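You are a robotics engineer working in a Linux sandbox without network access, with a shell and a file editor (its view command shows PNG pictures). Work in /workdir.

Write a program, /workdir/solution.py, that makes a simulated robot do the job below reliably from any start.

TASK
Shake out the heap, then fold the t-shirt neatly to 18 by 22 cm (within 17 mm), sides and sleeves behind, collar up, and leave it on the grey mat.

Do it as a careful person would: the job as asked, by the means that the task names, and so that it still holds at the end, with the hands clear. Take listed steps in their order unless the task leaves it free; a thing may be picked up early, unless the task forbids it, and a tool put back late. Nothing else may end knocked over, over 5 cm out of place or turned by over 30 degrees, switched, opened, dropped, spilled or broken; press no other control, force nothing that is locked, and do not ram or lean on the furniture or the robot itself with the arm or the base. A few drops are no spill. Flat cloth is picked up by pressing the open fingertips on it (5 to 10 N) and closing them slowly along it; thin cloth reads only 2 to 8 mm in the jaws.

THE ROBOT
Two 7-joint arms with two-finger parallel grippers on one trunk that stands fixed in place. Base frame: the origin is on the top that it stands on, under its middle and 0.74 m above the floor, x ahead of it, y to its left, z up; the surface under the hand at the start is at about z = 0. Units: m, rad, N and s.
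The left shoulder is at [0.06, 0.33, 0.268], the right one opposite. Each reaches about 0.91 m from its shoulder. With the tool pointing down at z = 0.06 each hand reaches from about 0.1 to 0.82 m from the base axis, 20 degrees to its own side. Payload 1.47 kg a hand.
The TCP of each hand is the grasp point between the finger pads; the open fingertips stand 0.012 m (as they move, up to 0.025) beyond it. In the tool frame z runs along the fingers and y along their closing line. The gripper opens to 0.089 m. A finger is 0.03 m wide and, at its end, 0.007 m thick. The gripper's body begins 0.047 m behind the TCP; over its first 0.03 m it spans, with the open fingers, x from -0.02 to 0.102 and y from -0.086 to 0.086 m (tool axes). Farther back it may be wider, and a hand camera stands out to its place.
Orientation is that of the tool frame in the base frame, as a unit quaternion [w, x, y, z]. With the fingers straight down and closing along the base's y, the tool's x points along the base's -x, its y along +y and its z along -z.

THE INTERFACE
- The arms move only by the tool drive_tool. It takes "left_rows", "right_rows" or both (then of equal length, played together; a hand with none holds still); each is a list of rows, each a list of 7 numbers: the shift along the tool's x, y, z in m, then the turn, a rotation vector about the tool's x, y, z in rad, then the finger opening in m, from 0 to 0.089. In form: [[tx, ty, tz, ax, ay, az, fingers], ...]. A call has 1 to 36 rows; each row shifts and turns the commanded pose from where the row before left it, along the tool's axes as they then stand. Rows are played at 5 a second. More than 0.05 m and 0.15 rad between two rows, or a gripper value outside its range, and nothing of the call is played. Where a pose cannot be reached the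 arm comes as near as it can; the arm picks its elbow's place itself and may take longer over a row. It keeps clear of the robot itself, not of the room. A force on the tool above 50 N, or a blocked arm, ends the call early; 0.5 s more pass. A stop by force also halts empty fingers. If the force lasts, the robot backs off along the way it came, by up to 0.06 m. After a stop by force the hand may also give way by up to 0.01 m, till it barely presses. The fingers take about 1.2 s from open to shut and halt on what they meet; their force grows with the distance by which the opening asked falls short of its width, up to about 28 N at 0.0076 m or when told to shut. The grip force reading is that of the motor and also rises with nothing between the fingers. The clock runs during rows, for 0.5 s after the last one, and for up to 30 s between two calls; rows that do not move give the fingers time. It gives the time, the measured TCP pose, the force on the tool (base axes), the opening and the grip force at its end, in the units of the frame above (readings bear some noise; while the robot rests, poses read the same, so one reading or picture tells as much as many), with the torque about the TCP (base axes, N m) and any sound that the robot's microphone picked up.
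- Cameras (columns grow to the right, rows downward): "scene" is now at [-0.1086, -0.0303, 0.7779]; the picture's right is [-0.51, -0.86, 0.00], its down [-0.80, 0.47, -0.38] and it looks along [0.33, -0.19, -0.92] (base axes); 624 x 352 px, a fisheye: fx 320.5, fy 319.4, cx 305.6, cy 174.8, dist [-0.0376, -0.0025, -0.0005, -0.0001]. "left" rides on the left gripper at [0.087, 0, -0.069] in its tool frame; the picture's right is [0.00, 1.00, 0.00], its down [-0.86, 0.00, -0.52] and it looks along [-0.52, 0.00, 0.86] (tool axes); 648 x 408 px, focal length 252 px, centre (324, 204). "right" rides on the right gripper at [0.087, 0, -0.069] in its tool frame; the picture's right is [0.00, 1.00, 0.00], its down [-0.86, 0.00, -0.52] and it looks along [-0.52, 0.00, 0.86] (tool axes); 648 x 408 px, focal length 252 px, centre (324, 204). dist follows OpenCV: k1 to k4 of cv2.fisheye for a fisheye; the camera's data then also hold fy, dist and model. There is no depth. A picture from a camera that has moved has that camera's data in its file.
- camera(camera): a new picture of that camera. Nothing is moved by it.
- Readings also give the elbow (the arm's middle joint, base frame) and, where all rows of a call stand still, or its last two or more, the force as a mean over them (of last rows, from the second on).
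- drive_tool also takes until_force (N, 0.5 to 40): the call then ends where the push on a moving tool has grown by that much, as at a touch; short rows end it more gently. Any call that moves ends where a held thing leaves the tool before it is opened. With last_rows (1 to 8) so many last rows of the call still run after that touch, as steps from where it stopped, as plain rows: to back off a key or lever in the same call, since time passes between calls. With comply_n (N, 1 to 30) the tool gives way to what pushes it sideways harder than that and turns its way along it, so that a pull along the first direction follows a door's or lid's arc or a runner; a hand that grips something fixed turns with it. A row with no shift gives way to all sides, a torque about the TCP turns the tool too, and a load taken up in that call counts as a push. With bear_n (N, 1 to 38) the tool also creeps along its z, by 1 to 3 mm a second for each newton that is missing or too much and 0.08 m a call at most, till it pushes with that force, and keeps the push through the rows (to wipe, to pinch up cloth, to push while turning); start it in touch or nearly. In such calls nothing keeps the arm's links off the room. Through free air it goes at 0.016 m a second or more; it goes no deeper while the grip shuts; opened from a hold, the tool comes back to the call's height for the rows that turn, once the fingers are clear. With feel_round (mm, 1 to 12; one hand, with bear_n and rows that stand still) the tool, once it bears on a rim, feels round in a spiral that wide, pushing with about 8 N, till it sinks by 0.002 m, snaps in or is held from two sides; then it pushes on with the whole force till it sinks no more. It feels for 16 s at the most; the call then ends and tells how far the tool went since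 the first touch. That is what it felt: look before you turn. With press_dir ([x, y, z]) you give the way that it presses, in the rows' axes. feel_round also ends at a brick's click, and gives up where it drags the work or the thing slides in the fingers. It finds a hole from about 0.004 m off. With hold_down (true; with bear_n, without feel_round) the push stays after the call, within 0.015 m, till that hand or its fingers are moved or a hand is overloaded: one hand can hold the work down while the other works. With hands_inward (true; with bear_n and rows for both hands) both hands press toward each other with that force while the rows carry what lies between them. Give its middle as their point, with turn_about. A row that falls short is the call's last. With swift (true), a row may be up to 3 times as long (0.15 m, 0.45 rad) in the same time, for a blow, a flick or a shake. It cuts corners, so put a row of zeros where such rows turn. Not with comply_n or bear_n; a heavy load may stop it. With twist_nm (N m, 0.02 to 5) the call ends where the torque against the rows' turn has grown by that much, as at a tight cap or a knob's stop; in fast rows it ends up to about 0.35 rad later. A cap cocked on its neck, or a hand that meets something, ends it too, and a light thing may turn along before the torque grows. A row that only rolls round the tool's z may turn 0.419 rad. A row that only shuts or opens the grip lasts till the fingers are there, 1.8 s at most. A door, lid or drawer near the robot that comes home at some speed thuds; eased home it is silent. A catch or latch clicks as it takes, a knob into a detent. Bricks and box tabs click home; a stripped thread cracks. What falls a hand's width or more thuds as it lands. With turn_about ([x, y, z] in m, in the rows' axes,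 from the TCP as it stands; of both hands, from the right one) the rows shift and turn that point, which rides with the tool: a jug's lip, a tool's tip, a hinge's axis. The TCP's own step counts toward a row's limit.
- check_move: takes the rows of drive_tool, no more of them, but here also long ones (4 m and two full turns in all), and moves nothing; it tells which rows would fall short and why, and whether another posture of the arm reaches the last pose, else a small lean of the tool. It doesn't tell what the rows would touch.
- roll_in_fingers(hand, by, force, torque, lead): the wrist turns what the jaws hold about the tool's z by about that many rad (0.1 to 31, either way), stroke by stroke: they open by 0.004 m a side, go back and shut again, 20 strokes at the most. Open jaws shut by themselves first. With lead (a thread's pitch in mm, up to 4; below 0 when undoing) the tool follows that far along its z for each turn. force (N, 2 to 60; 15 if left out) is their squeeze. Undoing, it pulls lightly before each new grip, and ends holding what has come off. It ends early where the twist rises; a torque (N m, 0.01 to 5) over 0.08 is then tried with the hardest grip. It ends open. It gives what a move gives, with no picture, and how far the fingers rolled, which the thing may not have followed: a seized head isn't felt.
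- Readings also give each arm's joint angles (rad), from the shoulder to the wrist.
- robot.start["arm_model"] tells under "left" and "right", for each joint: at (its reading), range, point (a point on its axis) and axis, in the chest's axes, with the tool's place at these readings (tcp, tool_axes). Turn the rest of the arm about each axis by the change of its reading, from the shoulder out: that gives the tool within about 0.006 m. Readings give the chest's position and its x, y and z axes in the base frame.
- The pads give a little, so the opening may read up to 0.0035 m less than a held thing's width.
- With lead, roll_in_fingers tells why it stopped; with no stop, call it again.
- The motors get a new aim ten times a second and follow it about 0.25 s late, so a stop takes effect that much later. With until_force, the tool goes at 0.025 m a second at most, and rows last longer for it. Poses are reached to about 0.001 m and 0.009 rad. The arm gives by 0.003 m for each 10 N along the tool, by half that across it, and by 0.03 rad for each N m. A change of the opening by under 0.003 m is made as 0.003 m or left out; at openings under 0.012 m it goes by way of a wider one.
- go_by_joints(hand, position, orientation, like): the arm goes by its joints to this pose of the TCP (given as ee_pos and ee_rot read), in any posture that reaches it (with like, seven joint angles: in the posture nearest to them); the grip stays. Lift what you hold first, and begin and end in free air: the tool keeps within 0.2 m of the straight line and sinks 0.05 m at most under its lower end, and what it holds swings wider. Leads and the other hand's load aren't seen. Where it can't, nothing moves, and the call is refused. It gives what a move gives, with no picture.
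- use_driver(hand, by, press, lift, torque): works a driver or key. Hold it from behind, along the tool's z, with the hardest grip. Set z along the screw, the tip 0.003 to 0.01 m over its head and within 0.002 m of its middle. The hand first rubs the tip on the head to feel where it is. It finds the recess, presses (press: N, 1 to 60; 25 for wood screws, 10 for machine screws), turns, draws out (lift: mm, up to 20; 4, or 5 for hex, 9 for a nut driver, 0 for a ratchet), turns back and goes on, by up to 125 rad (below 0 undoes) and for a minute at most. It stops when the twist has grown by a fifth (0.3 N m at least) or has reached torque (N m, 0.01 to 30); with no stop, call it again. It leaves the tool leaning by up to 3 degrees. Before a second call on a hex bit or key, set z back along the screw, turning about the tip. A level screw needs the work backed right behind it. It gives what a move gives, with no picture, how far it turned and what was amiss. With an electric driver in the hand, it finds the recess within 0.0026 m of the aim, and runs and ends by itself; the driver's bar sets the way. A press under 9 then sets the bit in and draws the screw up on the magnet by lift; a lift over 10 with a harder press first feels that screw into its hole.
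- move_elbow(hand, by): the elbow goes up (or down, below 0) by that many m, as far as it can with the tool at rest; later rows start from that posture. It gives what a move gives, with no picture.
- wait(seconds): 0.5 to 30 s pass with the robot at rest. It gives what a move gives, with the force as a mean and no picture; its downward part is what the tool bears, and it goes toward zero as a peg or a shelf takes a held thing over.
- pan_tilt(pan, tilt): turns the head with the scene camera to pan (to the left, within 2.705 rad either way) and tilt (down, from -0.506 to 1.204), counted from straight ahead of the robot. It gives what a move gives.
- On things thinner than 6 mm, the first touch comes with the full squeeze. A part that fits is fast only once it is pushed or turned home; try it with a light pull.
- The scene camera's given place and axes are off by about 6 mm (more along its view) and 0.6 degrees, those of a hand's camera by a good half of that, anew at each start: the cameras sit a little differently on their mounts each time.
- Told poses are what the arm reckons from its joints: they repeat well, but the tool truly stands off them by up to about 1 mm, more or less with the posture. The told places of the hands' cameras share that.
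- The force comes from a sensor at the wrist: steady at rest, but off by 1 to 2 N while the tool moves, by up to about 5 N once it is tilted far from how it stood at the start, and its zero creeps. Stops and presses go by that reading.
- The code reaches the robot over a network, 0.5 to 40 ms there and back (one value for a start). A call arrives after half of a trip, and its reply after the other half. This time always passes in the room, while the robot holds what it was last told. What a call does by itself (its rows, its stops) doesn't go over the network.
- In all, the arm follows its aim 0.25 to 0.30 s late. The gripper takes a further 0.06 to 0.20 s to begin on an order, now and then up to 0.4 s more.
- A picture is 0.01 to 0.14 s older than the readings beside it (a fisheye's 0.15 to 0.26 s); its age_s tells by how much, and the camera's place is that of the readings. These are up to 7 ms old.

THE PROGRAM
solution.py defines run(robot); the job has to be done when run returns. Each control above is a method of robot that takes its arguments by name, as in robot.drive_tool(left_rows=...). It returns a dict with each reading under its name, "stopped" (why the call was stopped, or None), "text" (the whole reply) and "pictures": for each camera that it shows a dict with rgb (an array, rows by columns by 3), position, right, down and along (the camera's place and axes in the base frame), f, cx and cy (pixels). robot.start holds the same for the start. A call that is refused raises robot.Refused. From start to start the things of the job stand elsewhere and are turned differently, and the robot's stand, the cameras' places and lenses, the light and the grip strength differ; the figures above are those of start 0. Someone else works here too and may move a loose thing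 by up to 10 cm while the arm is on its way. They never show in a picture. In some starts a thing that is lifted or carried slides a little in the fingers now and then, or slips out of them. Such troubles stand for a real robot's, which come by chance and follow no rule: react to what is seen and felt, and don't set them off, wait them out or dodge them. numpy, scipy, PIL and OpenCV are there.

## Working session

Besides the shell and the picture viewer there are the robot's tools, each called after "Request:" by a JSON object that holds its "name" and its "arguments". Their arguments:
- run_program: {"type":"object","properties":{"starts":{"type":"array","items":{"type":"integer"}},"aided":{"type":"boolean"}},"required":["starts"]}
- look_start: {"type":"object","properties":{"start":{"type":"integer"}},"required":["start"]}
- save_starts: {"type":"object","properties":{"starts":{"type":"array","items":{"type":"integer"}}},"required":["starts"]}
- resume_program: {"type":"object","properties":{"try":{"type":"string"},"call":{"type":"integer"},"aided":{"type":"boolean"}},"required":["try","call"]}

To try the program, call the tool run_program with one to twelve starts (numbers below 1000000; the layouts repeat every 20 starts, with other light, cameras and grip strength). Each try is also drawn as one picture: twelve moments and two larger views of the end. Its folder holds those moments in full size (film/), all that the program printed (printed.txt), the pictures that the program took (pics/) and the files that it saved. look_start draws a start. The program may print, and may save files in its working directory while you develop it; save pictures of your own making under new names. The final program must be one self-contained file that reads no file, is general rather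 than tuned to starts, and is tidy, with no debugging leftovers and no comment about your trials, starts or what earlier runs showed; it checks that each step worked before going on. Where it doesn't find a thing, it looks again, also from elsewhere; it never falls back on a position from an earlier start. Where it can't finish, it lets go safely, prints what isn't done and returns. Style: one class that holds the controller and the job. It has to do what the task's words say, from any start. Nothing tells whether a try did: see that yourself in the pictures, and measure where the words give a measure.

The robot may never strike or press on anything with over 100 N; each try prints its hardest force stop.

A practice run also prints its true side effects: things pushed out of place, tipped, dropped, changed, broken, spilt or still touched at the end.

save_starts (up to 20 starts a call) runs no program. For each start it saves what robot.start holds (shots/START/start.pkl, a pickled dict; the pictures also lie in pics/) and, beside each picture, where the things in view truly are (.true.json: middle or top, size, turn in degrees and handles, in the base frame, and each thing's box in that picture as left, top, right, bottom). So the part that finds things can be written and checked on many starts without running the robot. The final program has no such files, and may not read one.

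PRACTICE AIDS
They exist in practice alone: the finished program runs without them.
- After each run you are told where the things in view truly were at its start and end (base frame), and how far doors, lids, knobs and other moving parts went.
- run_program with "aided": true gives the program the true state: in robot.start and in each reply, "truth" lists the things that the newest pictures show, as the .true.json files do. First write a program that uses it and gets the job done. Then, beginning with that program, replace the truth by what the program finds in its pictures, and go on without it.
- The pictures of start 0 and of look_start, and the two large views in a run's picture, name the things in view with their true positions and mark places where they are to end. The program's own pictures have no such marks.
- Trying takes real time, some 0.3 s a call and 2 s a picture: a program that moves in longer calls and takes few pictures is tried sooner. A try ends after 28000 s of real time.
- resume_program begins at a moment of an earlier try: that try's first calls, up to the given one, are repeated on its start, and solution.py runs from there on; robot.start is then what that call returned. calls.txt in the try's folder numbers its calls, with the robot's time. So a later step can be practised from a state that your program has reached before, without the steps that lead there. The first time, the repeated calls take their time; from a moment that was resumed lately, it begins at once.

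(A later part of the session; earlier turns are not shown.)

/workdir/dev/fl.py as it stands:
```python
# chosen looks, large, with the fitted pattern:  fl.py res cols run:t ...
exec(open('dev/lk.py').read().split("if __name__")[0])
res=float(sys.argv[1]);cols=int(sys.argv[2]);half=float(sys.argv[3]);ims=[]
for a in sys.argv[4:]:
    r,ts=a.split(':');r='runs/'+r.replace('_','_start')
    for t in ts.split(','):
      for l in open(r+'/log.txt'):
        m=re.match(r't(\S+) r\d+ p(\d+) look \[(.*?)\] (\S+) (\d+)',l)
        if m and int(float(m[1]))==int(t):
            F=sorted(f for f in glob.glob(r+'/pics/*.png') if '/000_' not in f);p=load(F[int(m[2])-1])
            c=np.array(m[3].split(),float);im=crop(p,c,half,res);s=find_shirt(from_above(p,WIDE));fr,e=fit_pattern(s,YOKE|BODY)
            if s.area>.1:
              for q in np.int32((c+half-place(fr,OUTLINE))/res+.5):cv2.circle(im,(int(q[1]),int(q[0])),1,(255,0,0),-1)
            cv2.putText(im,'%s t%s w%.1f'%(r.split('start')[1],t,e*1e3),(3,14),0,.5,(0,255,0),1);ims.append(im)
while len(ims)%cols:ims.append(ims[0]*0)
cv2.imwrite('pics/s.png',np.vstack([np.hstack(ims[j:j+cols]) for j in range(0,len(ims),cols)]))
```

View /workdir/pics/s.png

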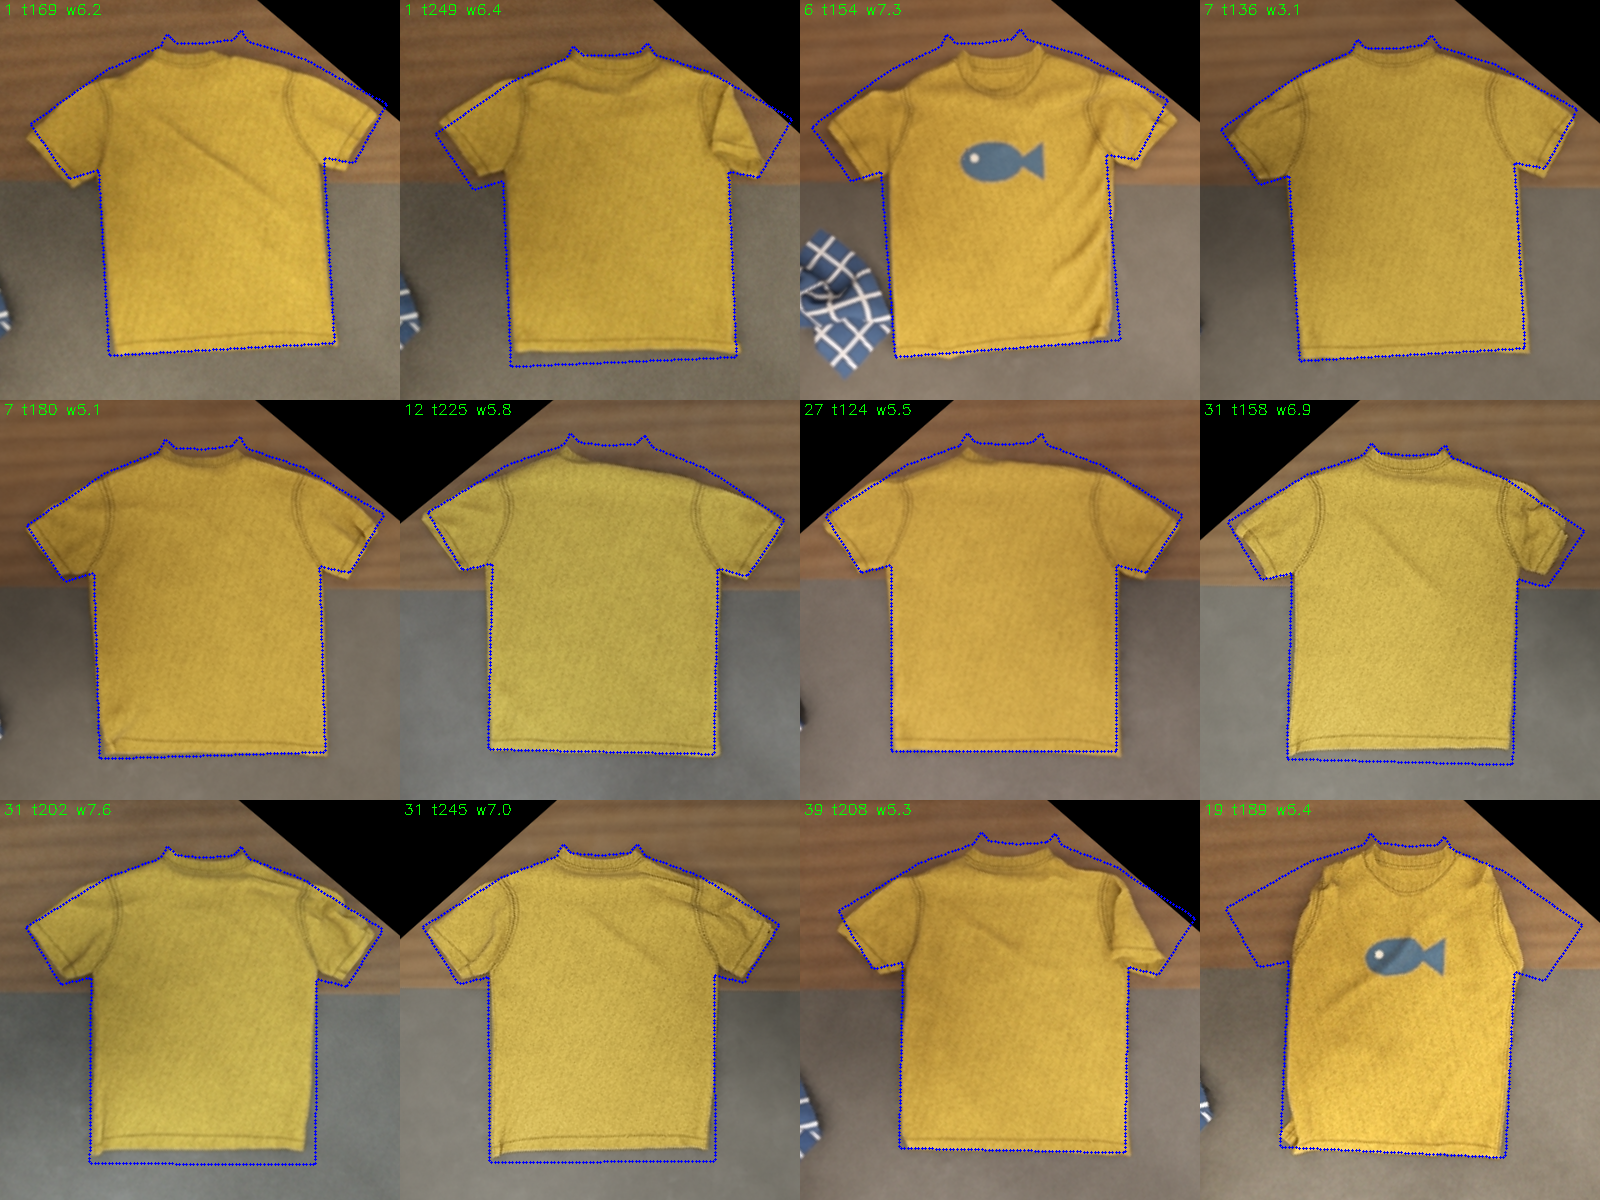

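```bash
cd /workdir && cat > dev/sn.py <<'E'
# snaps:  sn.py cols width run:name[:tmin-tmax] ...
import sys,glob,re,cv2,numpy as np
cols,w=int(sys.argv[1]),int(sys.argv[2]);ims=[]
for a in sys.argv[3:]:
    a=a.split(':');r='runs/'+a[0].replace('_','_start');lo,hi=map(float,a[2].split('-')) if len(a)>2 else (0,1e9)
    F=sorted(f for f in glob.glob(r+'/pics/*.png') if '/000_' not in f);last=0
    for l in open(r+'/log.txt'):
        m=re.match(r't(\S+) r\d+ p(\d+) (\S+) ?(\S*)',l)
        if not m:continue
        n=int(m[2])
        if (m[3]=='snap' and m[4] in a[1].split(',') or m[3] in a[1].split(',')) and lo<=float(m[1])<=hi:
            for f in F[last if m[3]=='snap' else n-1:n]:
                im=cv2.imread(f)
                if 'scene' in f: im=im[:220,140:490]
                im=cv2.resize(im,(w,int(w*.63)),interpolation=cv2.INTER_AREA if w<im.shape[1] else cv2.INTER_CUBIC)
                cv2.putText(im,'%s t%d %s %s'%(a[0],float(m[1]),m[4],f[-9:-4]),(3,14),0,.5,(0,255,0),1);ims.append(im)
        last=n
while len(ims)%cols:ims.append(ims[0]*0)
cv2.imwrite('pics/s.png',np.vstack([np.hstack(ims[j:j+cols]) for j in range(0,len(ims),cols)]));print(len(ims))
E
python3 dev/sn.py 4 400 013_1:hang:130-169 013_1:hang:208-249 013_7:hang:92-180 013_12:hang:180-225 013_27:hang:84-124 013_31:hang:118-202 013_39:hang:165-254 013_11:hang:235-290 013_6:hang:105-154; cp pics/s.png pics/s1.png
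python3 dev/sn.py 4 400 013_27:pinched,carried,look,slid:125-240
grep -A3 -e 't136.* look' runs/013_start7/log.txt | cut -c1-150;  sed -n '/t124.* look/,$p' runs/013_start27/log.txt | sed 's/TRUTH.*//' | cut -c1-330
```

```text
12
20
t136.7 r968 p17 look [0.448 0.   ] 0.1473 0 True TRUTH {'centre': [0.455, -0.007, 0.004], 'corners': [[0.232, -0.184, 0.003], [0.565, -0.235, 0.012], 
t136.7 r968 p17 whole [ 0.232 -0.017  0.057] 0.0031 False
t136.7 r968 p17 margins [ 0.046  0.04   0.126 -0.019  0.011  0.024  0.016]
t136.7 r968 p17 yoke [ 0.228 -0.002  0.031] 0.0016
t124.2 r995 p16 look [0.435 0.003] 0.1438 0 True 
t124.2 r995 p16 whole [ 0.224 -0.002 -0.   ] 0.0055 False
t124.2 r995 p16 margins [0.042 0.04  0.124 0.003 0.008 0.024 0.024]
t124.2 r995 p16 side 1 0.0900 [0.231 0.313] [0.154 0.03 ]
t124.2 r995 p16 carry {'right': array([[ 0.537, -0.233,  0.028, -0.001,  0.   , -0.   ],       [ 0.537,  0.034,  0.038, -0.001,  0.   , -0.   ]]), 'left': array([[ 0.254, -0.156,  0.028, -3.143,  0.   , -0.   ],       [ 0.254, -0.043,  0.038, -3.143,  0.   , -0.   ]])} -0.0026
t130.8 r1005 p17 hover right [-0.002 -0.002] 0.0033 0.0152 [0.006]
t130.8 r1006 p18 hover left [-0.002 -0.006] 0.0044 0.0581 [0.002]
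t143.8 r1135 p18 held [('r', 0.0019, array([ 0.537, -0.233,  0.027]), [-0.2, 1.8, 5.9]), ('l', 0.0024, array([ 0.253, -0.162,  0.027]), [0.5, 1.7, 6.0])]
t143.8 r1138 p20 snap pinched
t147.7 r1171 p20 held [('r', 0.0019, array([0.532, 0.031, 0.033]), [-0.4, 0.1, 0.2]), ('l', 0.0024, array([ 0.252, -0.048,  0.035]), [0.0, 0.1, 0.8])]
t147.7 r1173 p22 snap carried
t154.6 r1197 p23 look [0.432 0.069] 0.1087 0 True 
t154.6 r1197 p23 edge 1 [0.092 0.091 0.091 0.091 0.092 0.09  0.09  0.089 0.087 0.089 0.088 0.082]
t154.6 r1197 p23 refit [ 0.223 -0.014  0.012]
t154.6 r1197 p23 side -1 0.0900 [-0.241  0.319] [-0.149  0.03 ]
t154.6 r1198 p23 carry {'left': array([[ 0.539,  0.231,  0.028,  0.011,  0.   ,  0.   ],       [ 0.542, -0.056,  0.038,  0.011,  0.   ,  0.   ]]), 'right': array([[0.251, 0.136, 0.028, 3.152, 0.   , 0.   ],       [0.252, 0.033, 0.038, 3.152, 0.   , 0.   ]])} -0.0013
t161.0 r1207 p24 hover left [-0.004 -0.006] 0.0098 0.0533 [0.009]
t161.0 r1208 p25 hover right [-0.002 -0.002] 0.0087 0.0317 [0.007]
t174.4 r1334 p25 held [('l', 0.0029, array([0.536, 0.225, 0.027]), [-0.2, 0.3, 6.7]), ('r', 0.0056, array([0.25 , 0.135, 0.027]), [-0.1, -1.2, 5.9])]
t174.4 r1337 p27 snap pinched
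t178.3 r1390 p27 held [('l', 0.0029, array([ 0.536, -0.063,  0.035]), [-0.6, 0.2, 1.6]), ('r', 0.0029, array([0.25 , 0.029, 0.035]), [0.6, 0.3, 1.7])]
t178.3 r1393 p29 snap carried
t188.9 r1425 p30 look [ 0.43  -0.009] 0.0716 0 True 
t188.9 r1425 p30 edge -1 [-0.093 -0.092 -0.092 -0.092 -0.091 -0.091 -0.091 -0.092 -0.09  -0.09  -0.089 -0.085]
t188.9 r1425 p30 edge 1 [0.084 0.085 0.085 0.085 0.084 0.084 0.084 0.085 0.083 0.085 0.084 0.078]
t188.9 r1425 p30 half 0.0625 0.3900 -0.0020 0.0480
t188.9 r1425 p30 half -0.0695 0.4080 -0.0020 0.0300
t188.9 r1425 p30 carry {'right': array([[ 0.613, -0.072,  0.028, -1.559,  0.   ,  0.   ],       [ 0.271, -0.076,  0.043, -1.559,  0.   ,  0.   ]]), 'left': array([[0.63 , 0.061, 0.028, 1.582, 0.   , 0.   ],       [0.252, 0.056, 0.043, 1.582, 0.   , 0.   ]])} 0.0200
t193.5 r1430 p31 hover right [0.    0.002] 0.0297 0.0396 [0.016]
t193.5 r1431 p32 hover left [ 0.    -0.008] 0.0097 0.0714 [0.008]
t203.3 r1556 p32 held [('r', 0.0056, array([ 0.614, -0.07 ,  0.03 ]), [-0.7, -0.1, 5.9]), ('l', 0.006, array([0.631, 0.051, 0.029]), [-0.8, 0.0, 6.0])]
t203.3 r1560 p34 snap pinched
t208.7 r1619 p34 held [('r', 0.0029, array([ 0.271, -0.075,  0.04 ]), [-0.3, 0.3, 2.2]), ('l', 0.0029, array([0.251, 0.048, 0.04 ]), [0.7, 0.5, 3.8])]
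t208.7 r1623 p36 snap carried
t216.7 r1677 p36 elbow right -0.0769 [-0.0019, -0.432, 0.541] [ 0.339 -0.088  0.48   0.715  0.288  0.249]
t216.7 r1678 p37 look [ 0.326 -0.001] 0.0367 822 True 
t216.7 r1678 p37 final ((0.32600003480911255, -0.0010000020265579224), (0.18199998140335083, 0.20799997448921204), 90.0) 0.0367
t216.7 r1679 p38 snap final
t216.7 r1679 p38 slide right [[ 0.393 -0.012  0.028  0.012  0.     0.   ] [ 0.473 -0.011  0.028  0.012  0.     0.   ]] 0.0396
t221.4 r1698 p38 pressed [ 0.393 -0.011  0.037] [-0.3, 0.1, -0.2]
t223.6 r1725 p38 slid [ 0.473 -0.012  0.023] [-0.3, 0.2, -0.7]
t223.6 r1727 p39 snap slid
t228.2 r1744 p40 look [ 0.344 -0.004] 0.0347 0 True 
t228.2 r1744 p40 final ((0.34423407912254333, -0.003935664892196655), (0.17999786138534546, 0.23091432452201843), 88.66777801513672) 0.0347
t232.0 r1749 p40 end
```

View /workdir/pics/s1.png

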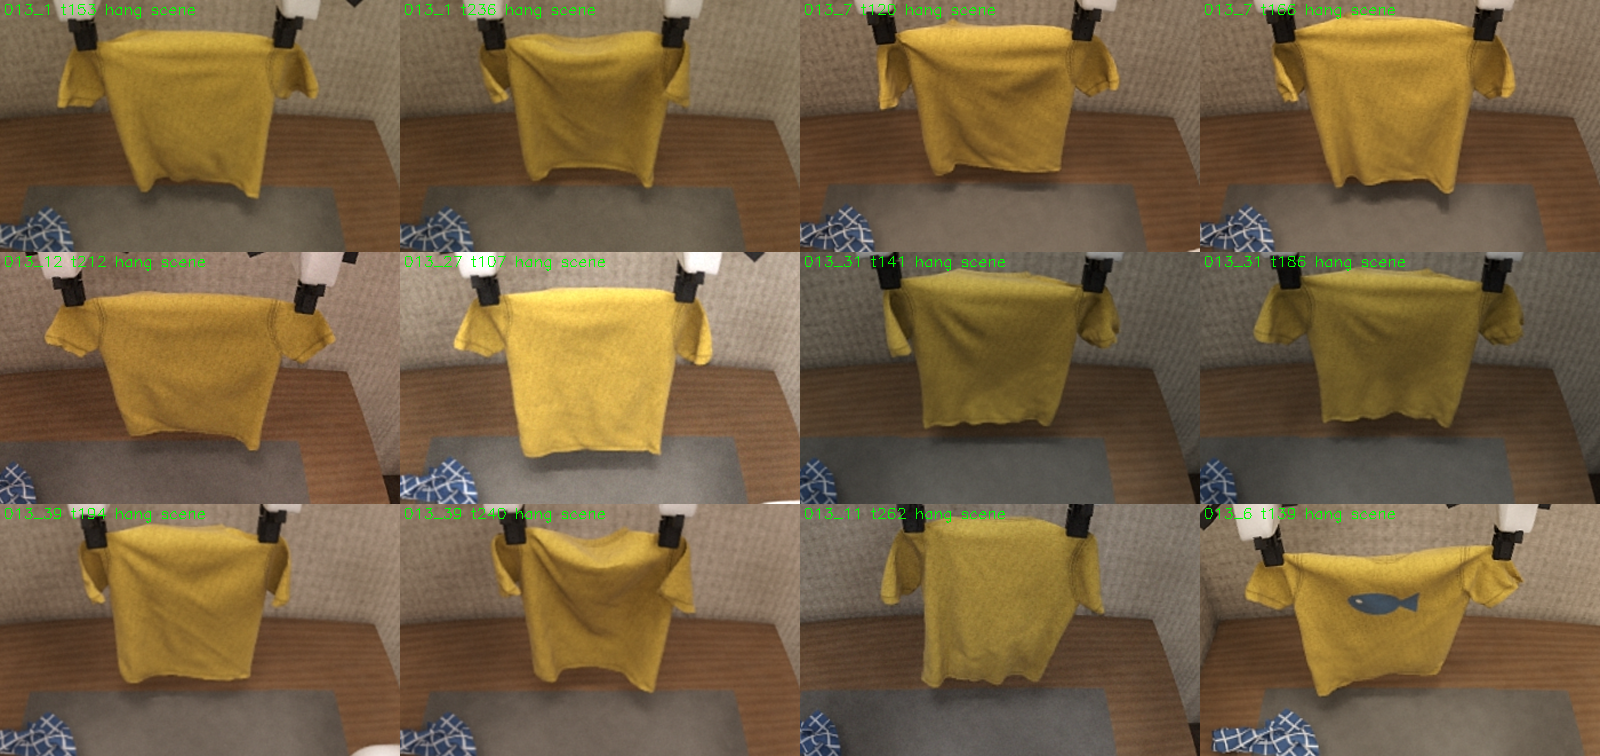

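View /workdir/pics/s.png

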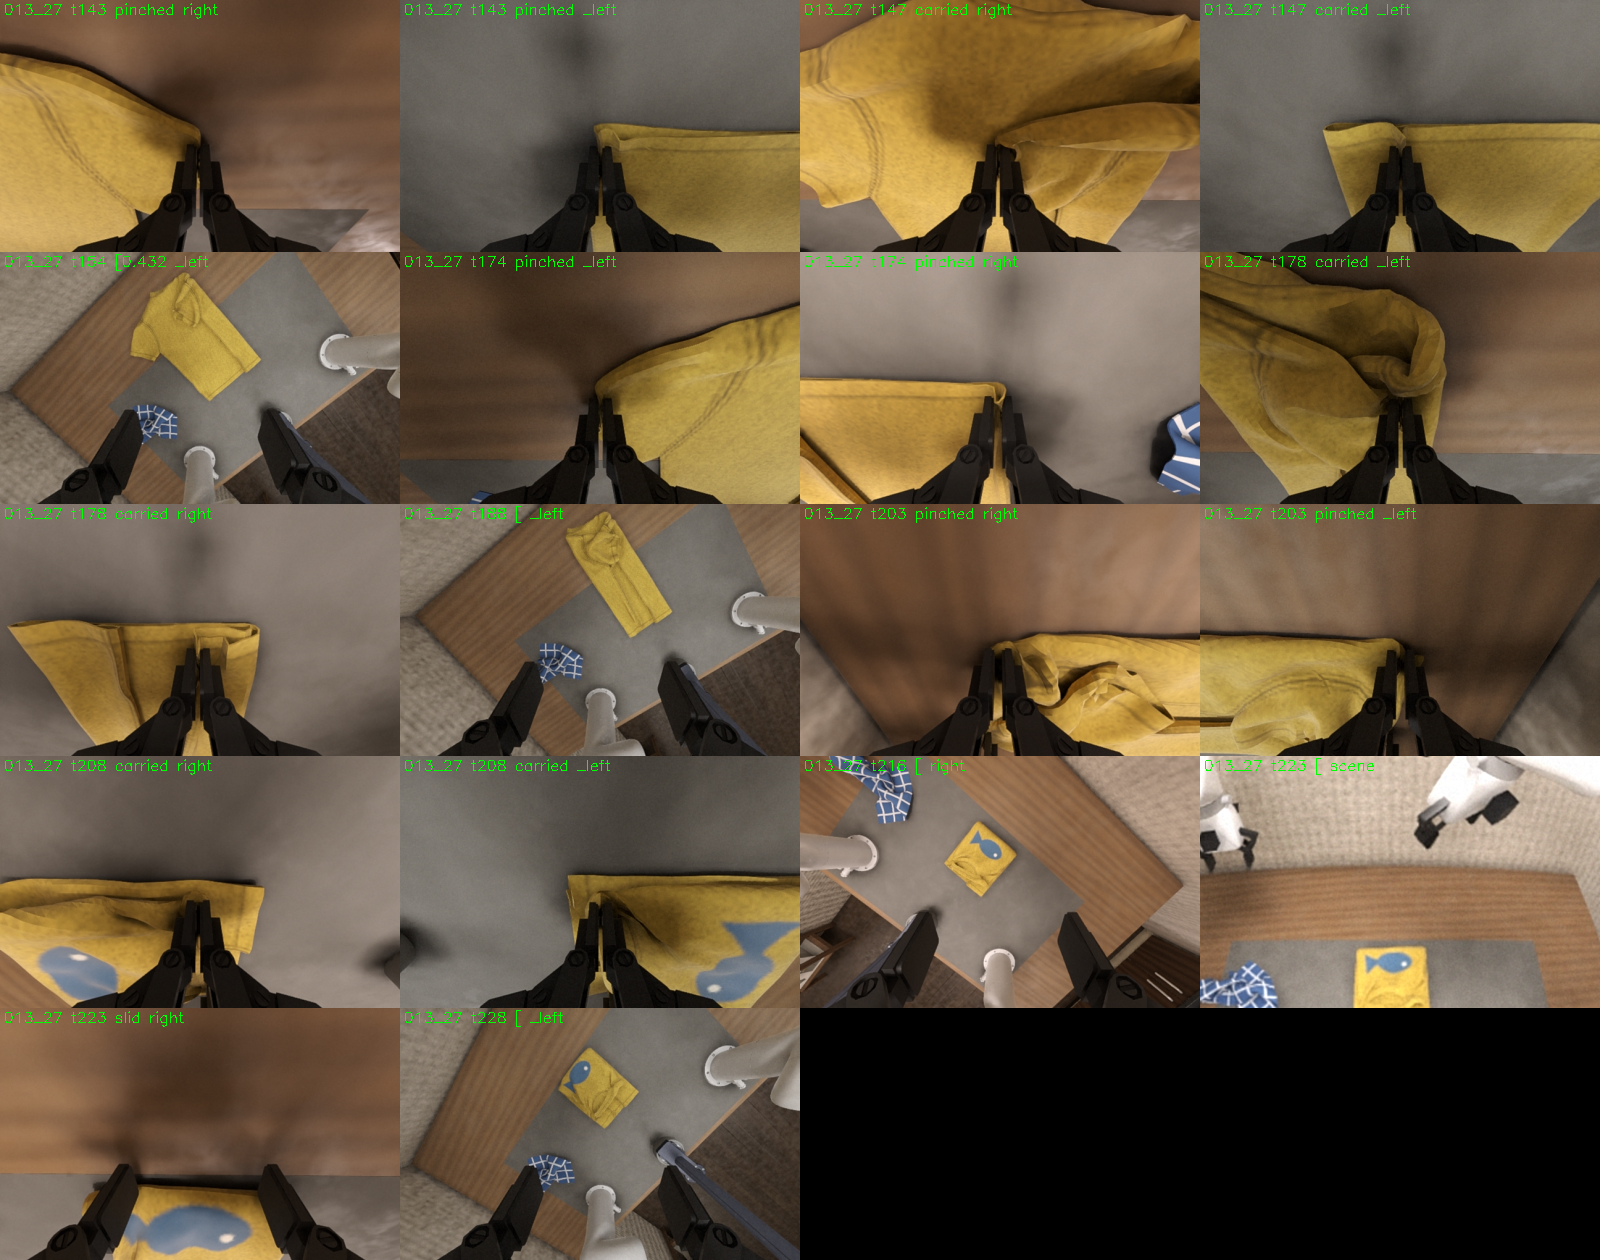

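```bash
cd /workdir && python3 dev/fl.py .0009 3 .235 013_27:154,188,216 013_19:242,267 013_8:266; python3 -c "
import cv2,glob
F=sorted(glob.glob('runs/013_start27/film/*'));print(F)"; grep -h 'held' runs/013_start{1,7,31,27}/log.txt | head -0; python3 - <<'E'
import re,glob
for r in sorted(glob.glob('/workdir/runs/013_*')):
    L=open(r+'/log.txt').read().split('\n');o=[]
    for a,b in zip(L,L[1:]):
        if ' hover ' in a and ' held ' in b: o.append('%.0f'%(float(b.split()[0][1:])-float(a.split()[0][1:])))
    print(r[-8:],' '.join(o))
E
```

```text
['runs/013_start27/film/00_0s.png', 'runs/013_start27/film/01_11s.png', 'runs/013_start27/film/02_24s.png', 'runs/013_start27/film/03_44s.png', 'runs/013_start27/film/04_63s.png', 'runs/013_start27/film/05_78s.png', 'runs/013_start27/film/06_91s.png', 'runs/013_start27/film/07_108s.png', 'runs/013_start27/film/08_131s.png', 'runs/013_start27/film/09_174s.png', 'runs/013_start27/film/10_216s.png', 'runs/013_start27/film/11_232s.png']
3_start1 5 16 14 6 10 6 11
_start11 10 6 14 14 9 5 8
_start12 5 10 10 18 10 14 10
_start19 5 14 14 10 10 11 9
_start21 5 10 10 14 14 4 5
_start27 4 6 5 13 13 10
3_start3 14 12 10 6 11 15 10
_start31 5 6 10 6 10 10 10
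_start39 5 10 6 11 11 11 6
3_start6 14 7 12 8 12 11 7
3_start7 5 9 10 10 10 11 9
3_start8 9 6 10 6 9 10 10 10
```

View /workdir/pics/s.png

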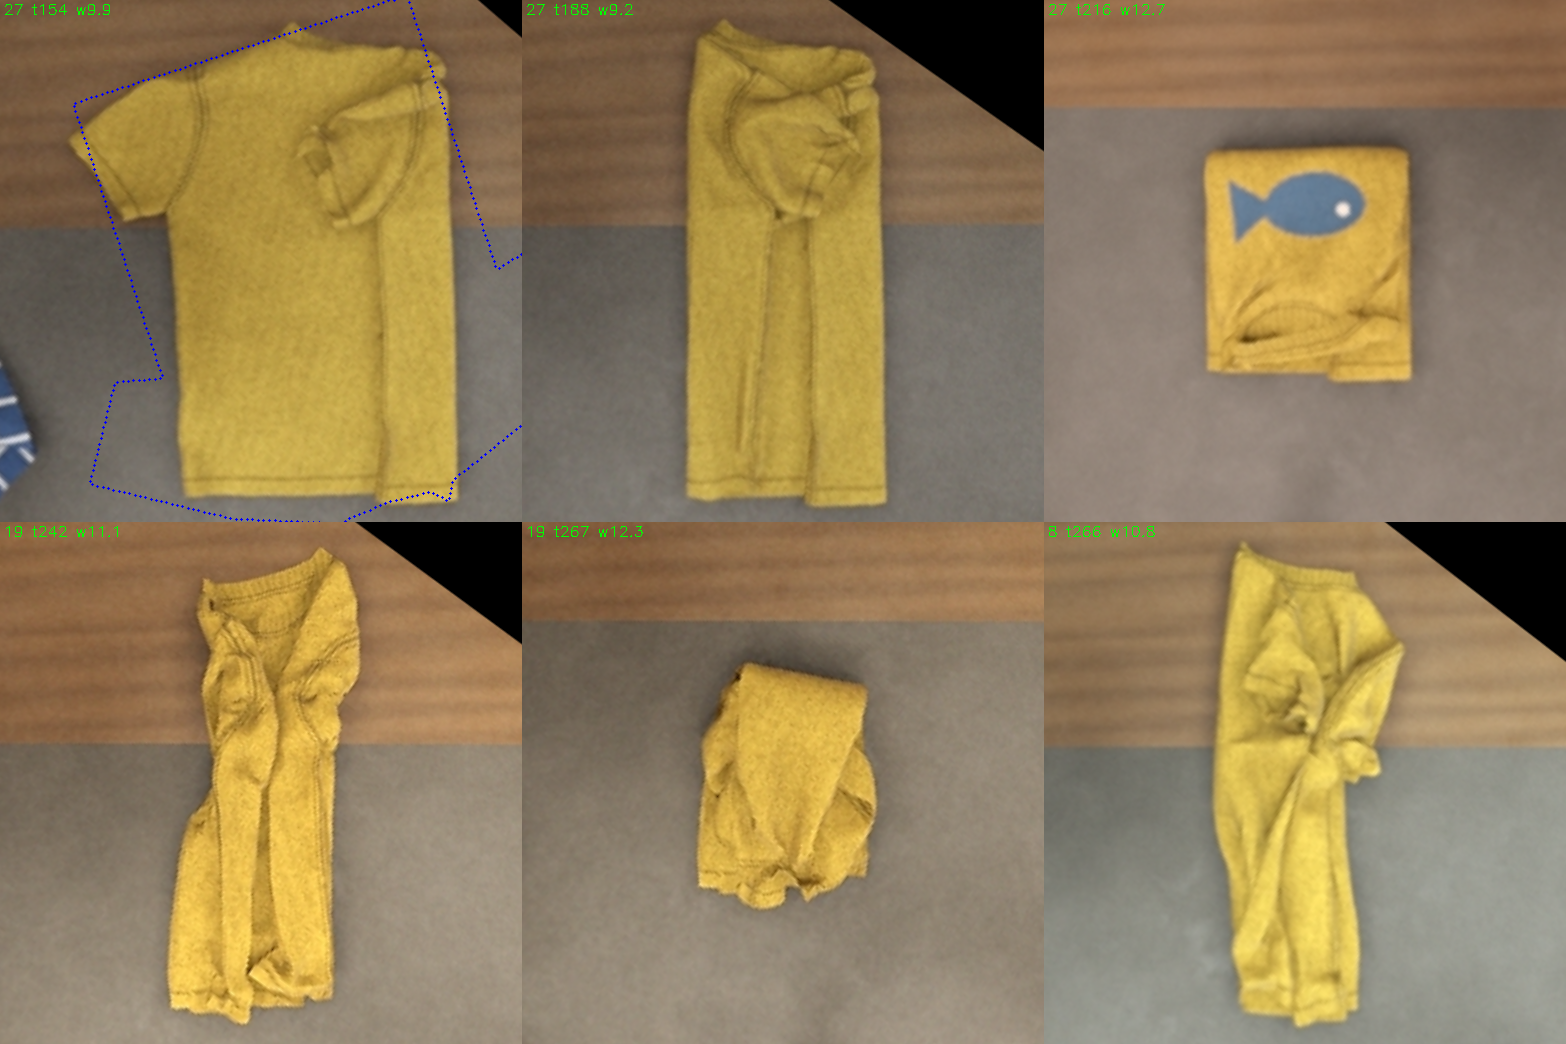

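```bash
cd /workdir && grep -h -e ' ends ' runs/013_start3/log.txt | sed -n 2p | cut -c1-260; sed -n '/t243.* look/,/setback/p' runs/013_start6/log.txt | sed 's/TRUTH.*//' | cut -c1-260; grep -h ' map ' runs/013_start{3,6}/log.txt | cut -c1-420;  grep -h elbow runs/013_*/log.txt | wc -l; grep -h elbow runs/013_*/log.txt | cut -d' ' -f5- | head -24; ls runs/013_start6/film runs/013_start3/film; awk '$2>268 && $2<290' runs/013_start6/calls.txt
```

```text
t112.6 r776 p11 ends {'right': array([ 0.276, -0.394,  0.028, -1.258,  0.   ,  0.   ]), 'left': array([ 0.126,  0.07 ,  0.028, -1.258,  0.   ,  0.   ])} [ 0.261 -0.166  0.391] -0.0369 -1
t243.2 r1702 p26 look [ 0.314 -0.129] 0.1001 768 True 
t243.2 r1702 p26 whole [0.314 0.077 4.855] 0.0093 True
t243.2 r1702 p26 yoke [ 0.067 -0.056  6.023] 0.0039
t243.2 r1703 p26 ends {'left': array([ 0.136,  0.099,  0.028, -1.148,  0.   , -0.   ]), 'right': array([ 0.341, -0.356,  0.028, -1.148,  0.   , -0.   ])} [ 0.26  -0.074  0.455] 0.0057 -1
t248.5 r1710 p27 hover left [-0.008 -0.002] 0.0085 0.0745 [0.002]
t248.5 r1711 p28 hover right [0. 0.] 0.0213 0.0213 [0.014]
t259.9 r1806 p28 held [('l', 0.0036, array([0.129, 0.096, 0.027]), [-0.6, 0.1, 5.2]), ('r', 0.0036, array([ 0.343, -0.356,  0.027]), [0.7, -0.3, 5.0])]
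t264.7 r1855 p28 elbow left 0.0975 [-0.0283, 0.4418, 0.529] [ 0.298  0.223  0.43  -1.116  0.     0.   ]
t267.0 r1875 p28 held [('l', 0.0036, array([0.298, 0.223, 0.431]), [0.5, -0.7, -0.4]), ('r', 0.0036, array([ 0.518, -0.226,  0.431]), [-0.3, 0.0, -0.1])]
t267.0 r1875 p28 stretch 0.4995 0.4902
t269.7 r1898 p28 elbow left 0.0738 [-0.0669, 0.398, 0.5279] [ 0.292  0.236  0.43  -1.116  0.     0.   ]
t269.7 r1898 p28 stretch 0.5295 1.5843
t273.4 r1944 p28 held [('l', 0.0036, array([0.294, 0.231, 0.43 ]), [0.8, -1.0, -0.6]), ('r', 0.0036, array([ 0.521, -0.234,  0.43 ]), [-0.7, 0.0, -0.2])]
t273.4 r1947 p29 snap hang
t278.7 r1998 p29 setback stopped in row 1 (left hand): the arm was blocked (forearm on something outside); the commanded pose is now the measured one
t16.5 r31 p4 map namespace(frame=array([0.18 , 0.   , 0.009]), low=array([-0.316, -0.308]), high=array([0.544, 0.238])) namespace(frame=array([0.18 , 0.   , 0.009]), low=array([-0.556, -0.326]), high=array([0.78 , 0.526])) namespace(frame=array([0.18 , 0.   , 0.009]), low=array([-0.556, -0.326]), high=array([1.28 , 0.526])) [ 0.277 -0.626]
t17.1 r30 p4 map namespace(frame=array([0.18, 0.  , 0.  ]), low=array([-0.35, -0.25]), high=array([0.512, 0.296])) namespace(frame=array([0.18, 0.  , 0.  ]), low=array([-0.578, -0.27 ]), high=array([0.754, 0.582])) namespace(frame=array([0.18, 0.  , 0.  ]), low=array([-0.578, -0.77 ]), high=array([1.254, 0.582])) [ 0.344 -0.625]
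88
right -0.0845 [-0.083, -0.28, 0.5239] [ 0.23  -0.511  0.12  -0.286  0.     0.   ]
right 0.0828 [-0.0481, -0.3571, 0.544] [ 0.345 -0.094  0.48   0.69   0.267  0.221]
left -0.1232 [-0.09, 0.4029, 0.515] [ 0.155  0.142  0.444 -1.543  0.     0.   ]
right 0.1433 [-0.0751, -0.417, 0.5189] [ 0.164 -0.156  0.444 -1.543  0.     0.   ]
right -0.0883 [-0.0779, -0.4241, 0.5139] [ 0.295 -0.307  0.12   1.614  0.     0.   ]
right 0.0830 [-0.0411, -0.445, 0.5229] [ 0.164 -0.136  0.444  1.591  0.     0.   ]
left -0.0716 [-0.0021, 0.357, 0.558] [ 0.194  0.043  0.12  -0.329  0.     0.   ]
left 0.0995 [-0.0729, 0.3931, 0.5271] [ 0.302  0.294  0.12  -1.615 -0.    -0.   ]
right -0.0835 [-0.064, -0.4381, 0.5169] [ 0.279 -0.261  0.12   1.572  0.     0.   ]
right -0.0790 [-0.0678, -0.4269, 0.5192] [ 0.292 -0.272  0.12   1.647  0.     0.   ]
left -0.0864 [-0.041, 0.4381, 0.526] [0.168 0.127 0.464 1.521 0.    0.   ]
right 0.0820 [-0.028, -0.4399, 0.53] [ 0.156 -0.111  0.464  1.521  0.     0.   ]
left -0.0848 [-0.051, 0.4358, 0.5231] [ 0.171  0.164  0.434 -1.569  0.     0.   ]
right 0.0954 [-0.0699, -0.421, 0.5199] [ 0.172 -0.164  0.434  1.573  0.     0.   ]
right -0.0987 [-0.0651, -0.4502, 0.51] [ 0.291 -0.283  0.12   1.586  0.     0.   ]
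left 0.0721 [0.02, 0.3951, 0.556] [ 0.344  0.213  0.12  -0.929  0.     0.   ]
left 0.0993 [-0.0649, 0.4239, 0.5211] [0.276 0.241 0.12  1.601 0.    0.   ]
right -0.0856 [-0.071, -0.4238, 0.5192] [ 0.292 -0.285  0.12   1.601  0.     0.   ]
left 0.0806 [0.045, 0.392, 0.5591] [0.47 0.35 0.3  0.   0.   0.  ]
left 0.0754 [0.0139, 0.4091, 0.5509] [ 0.333  0.212  0.12  -0.913  0.     0.   ]
right -0.0790 [-0.0489, -0.2892, 0.542] [ 0.241 -0.534  0.12  -0.341  0.     0.   ]
right 0.0712 [-0.05, -0.377, 0.5409] [ 0.361 -0.115  0.48   0.619  0.318  0.227]
left -0.0913 [-0.0858, 0.408, 0.5161] [ 0.195  0.141  0.12  -1.375  0.     0.   ]
right -0.0989 [-0.091, -0.3489, 0.524] [ 0.295 -0.363  0.12   1.767  0.     0.   ]
runs/013_start3/film:
00_0s.png
01_11s.png
02_40s.png
03_59s.png
04_81s.png
05_97s.png
06_130s.png
07_148s.png
08_174s.png
09_214s.png
10_263s.png
11_301s.png

runs/013_start6/film:
00_0s.png
01_12s.png
02_39s.png
03_62s.png
04_80s.png
05_91s.png
06_129s.png
07_148s.png
08_184s.png
09_217s.png
10_260s.png
11_303s.png
129 268.5 s drive_tool
130 269.7 s move_elbow
131 271.1 s drive_tool
132 273.4 s drive_tool
133 273.5 s camera
134 276.3 s drive_tool
135 278.7 s drive_tool
136 280.9 s drive_tool
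137 282.4 s drive_tool
138 283.4 s drive_tool
139 284.4 s move_elbow
140 286.8 s drive_tool
141 288.2 s go_by_joints
142 289.4 s go_by_joints
```

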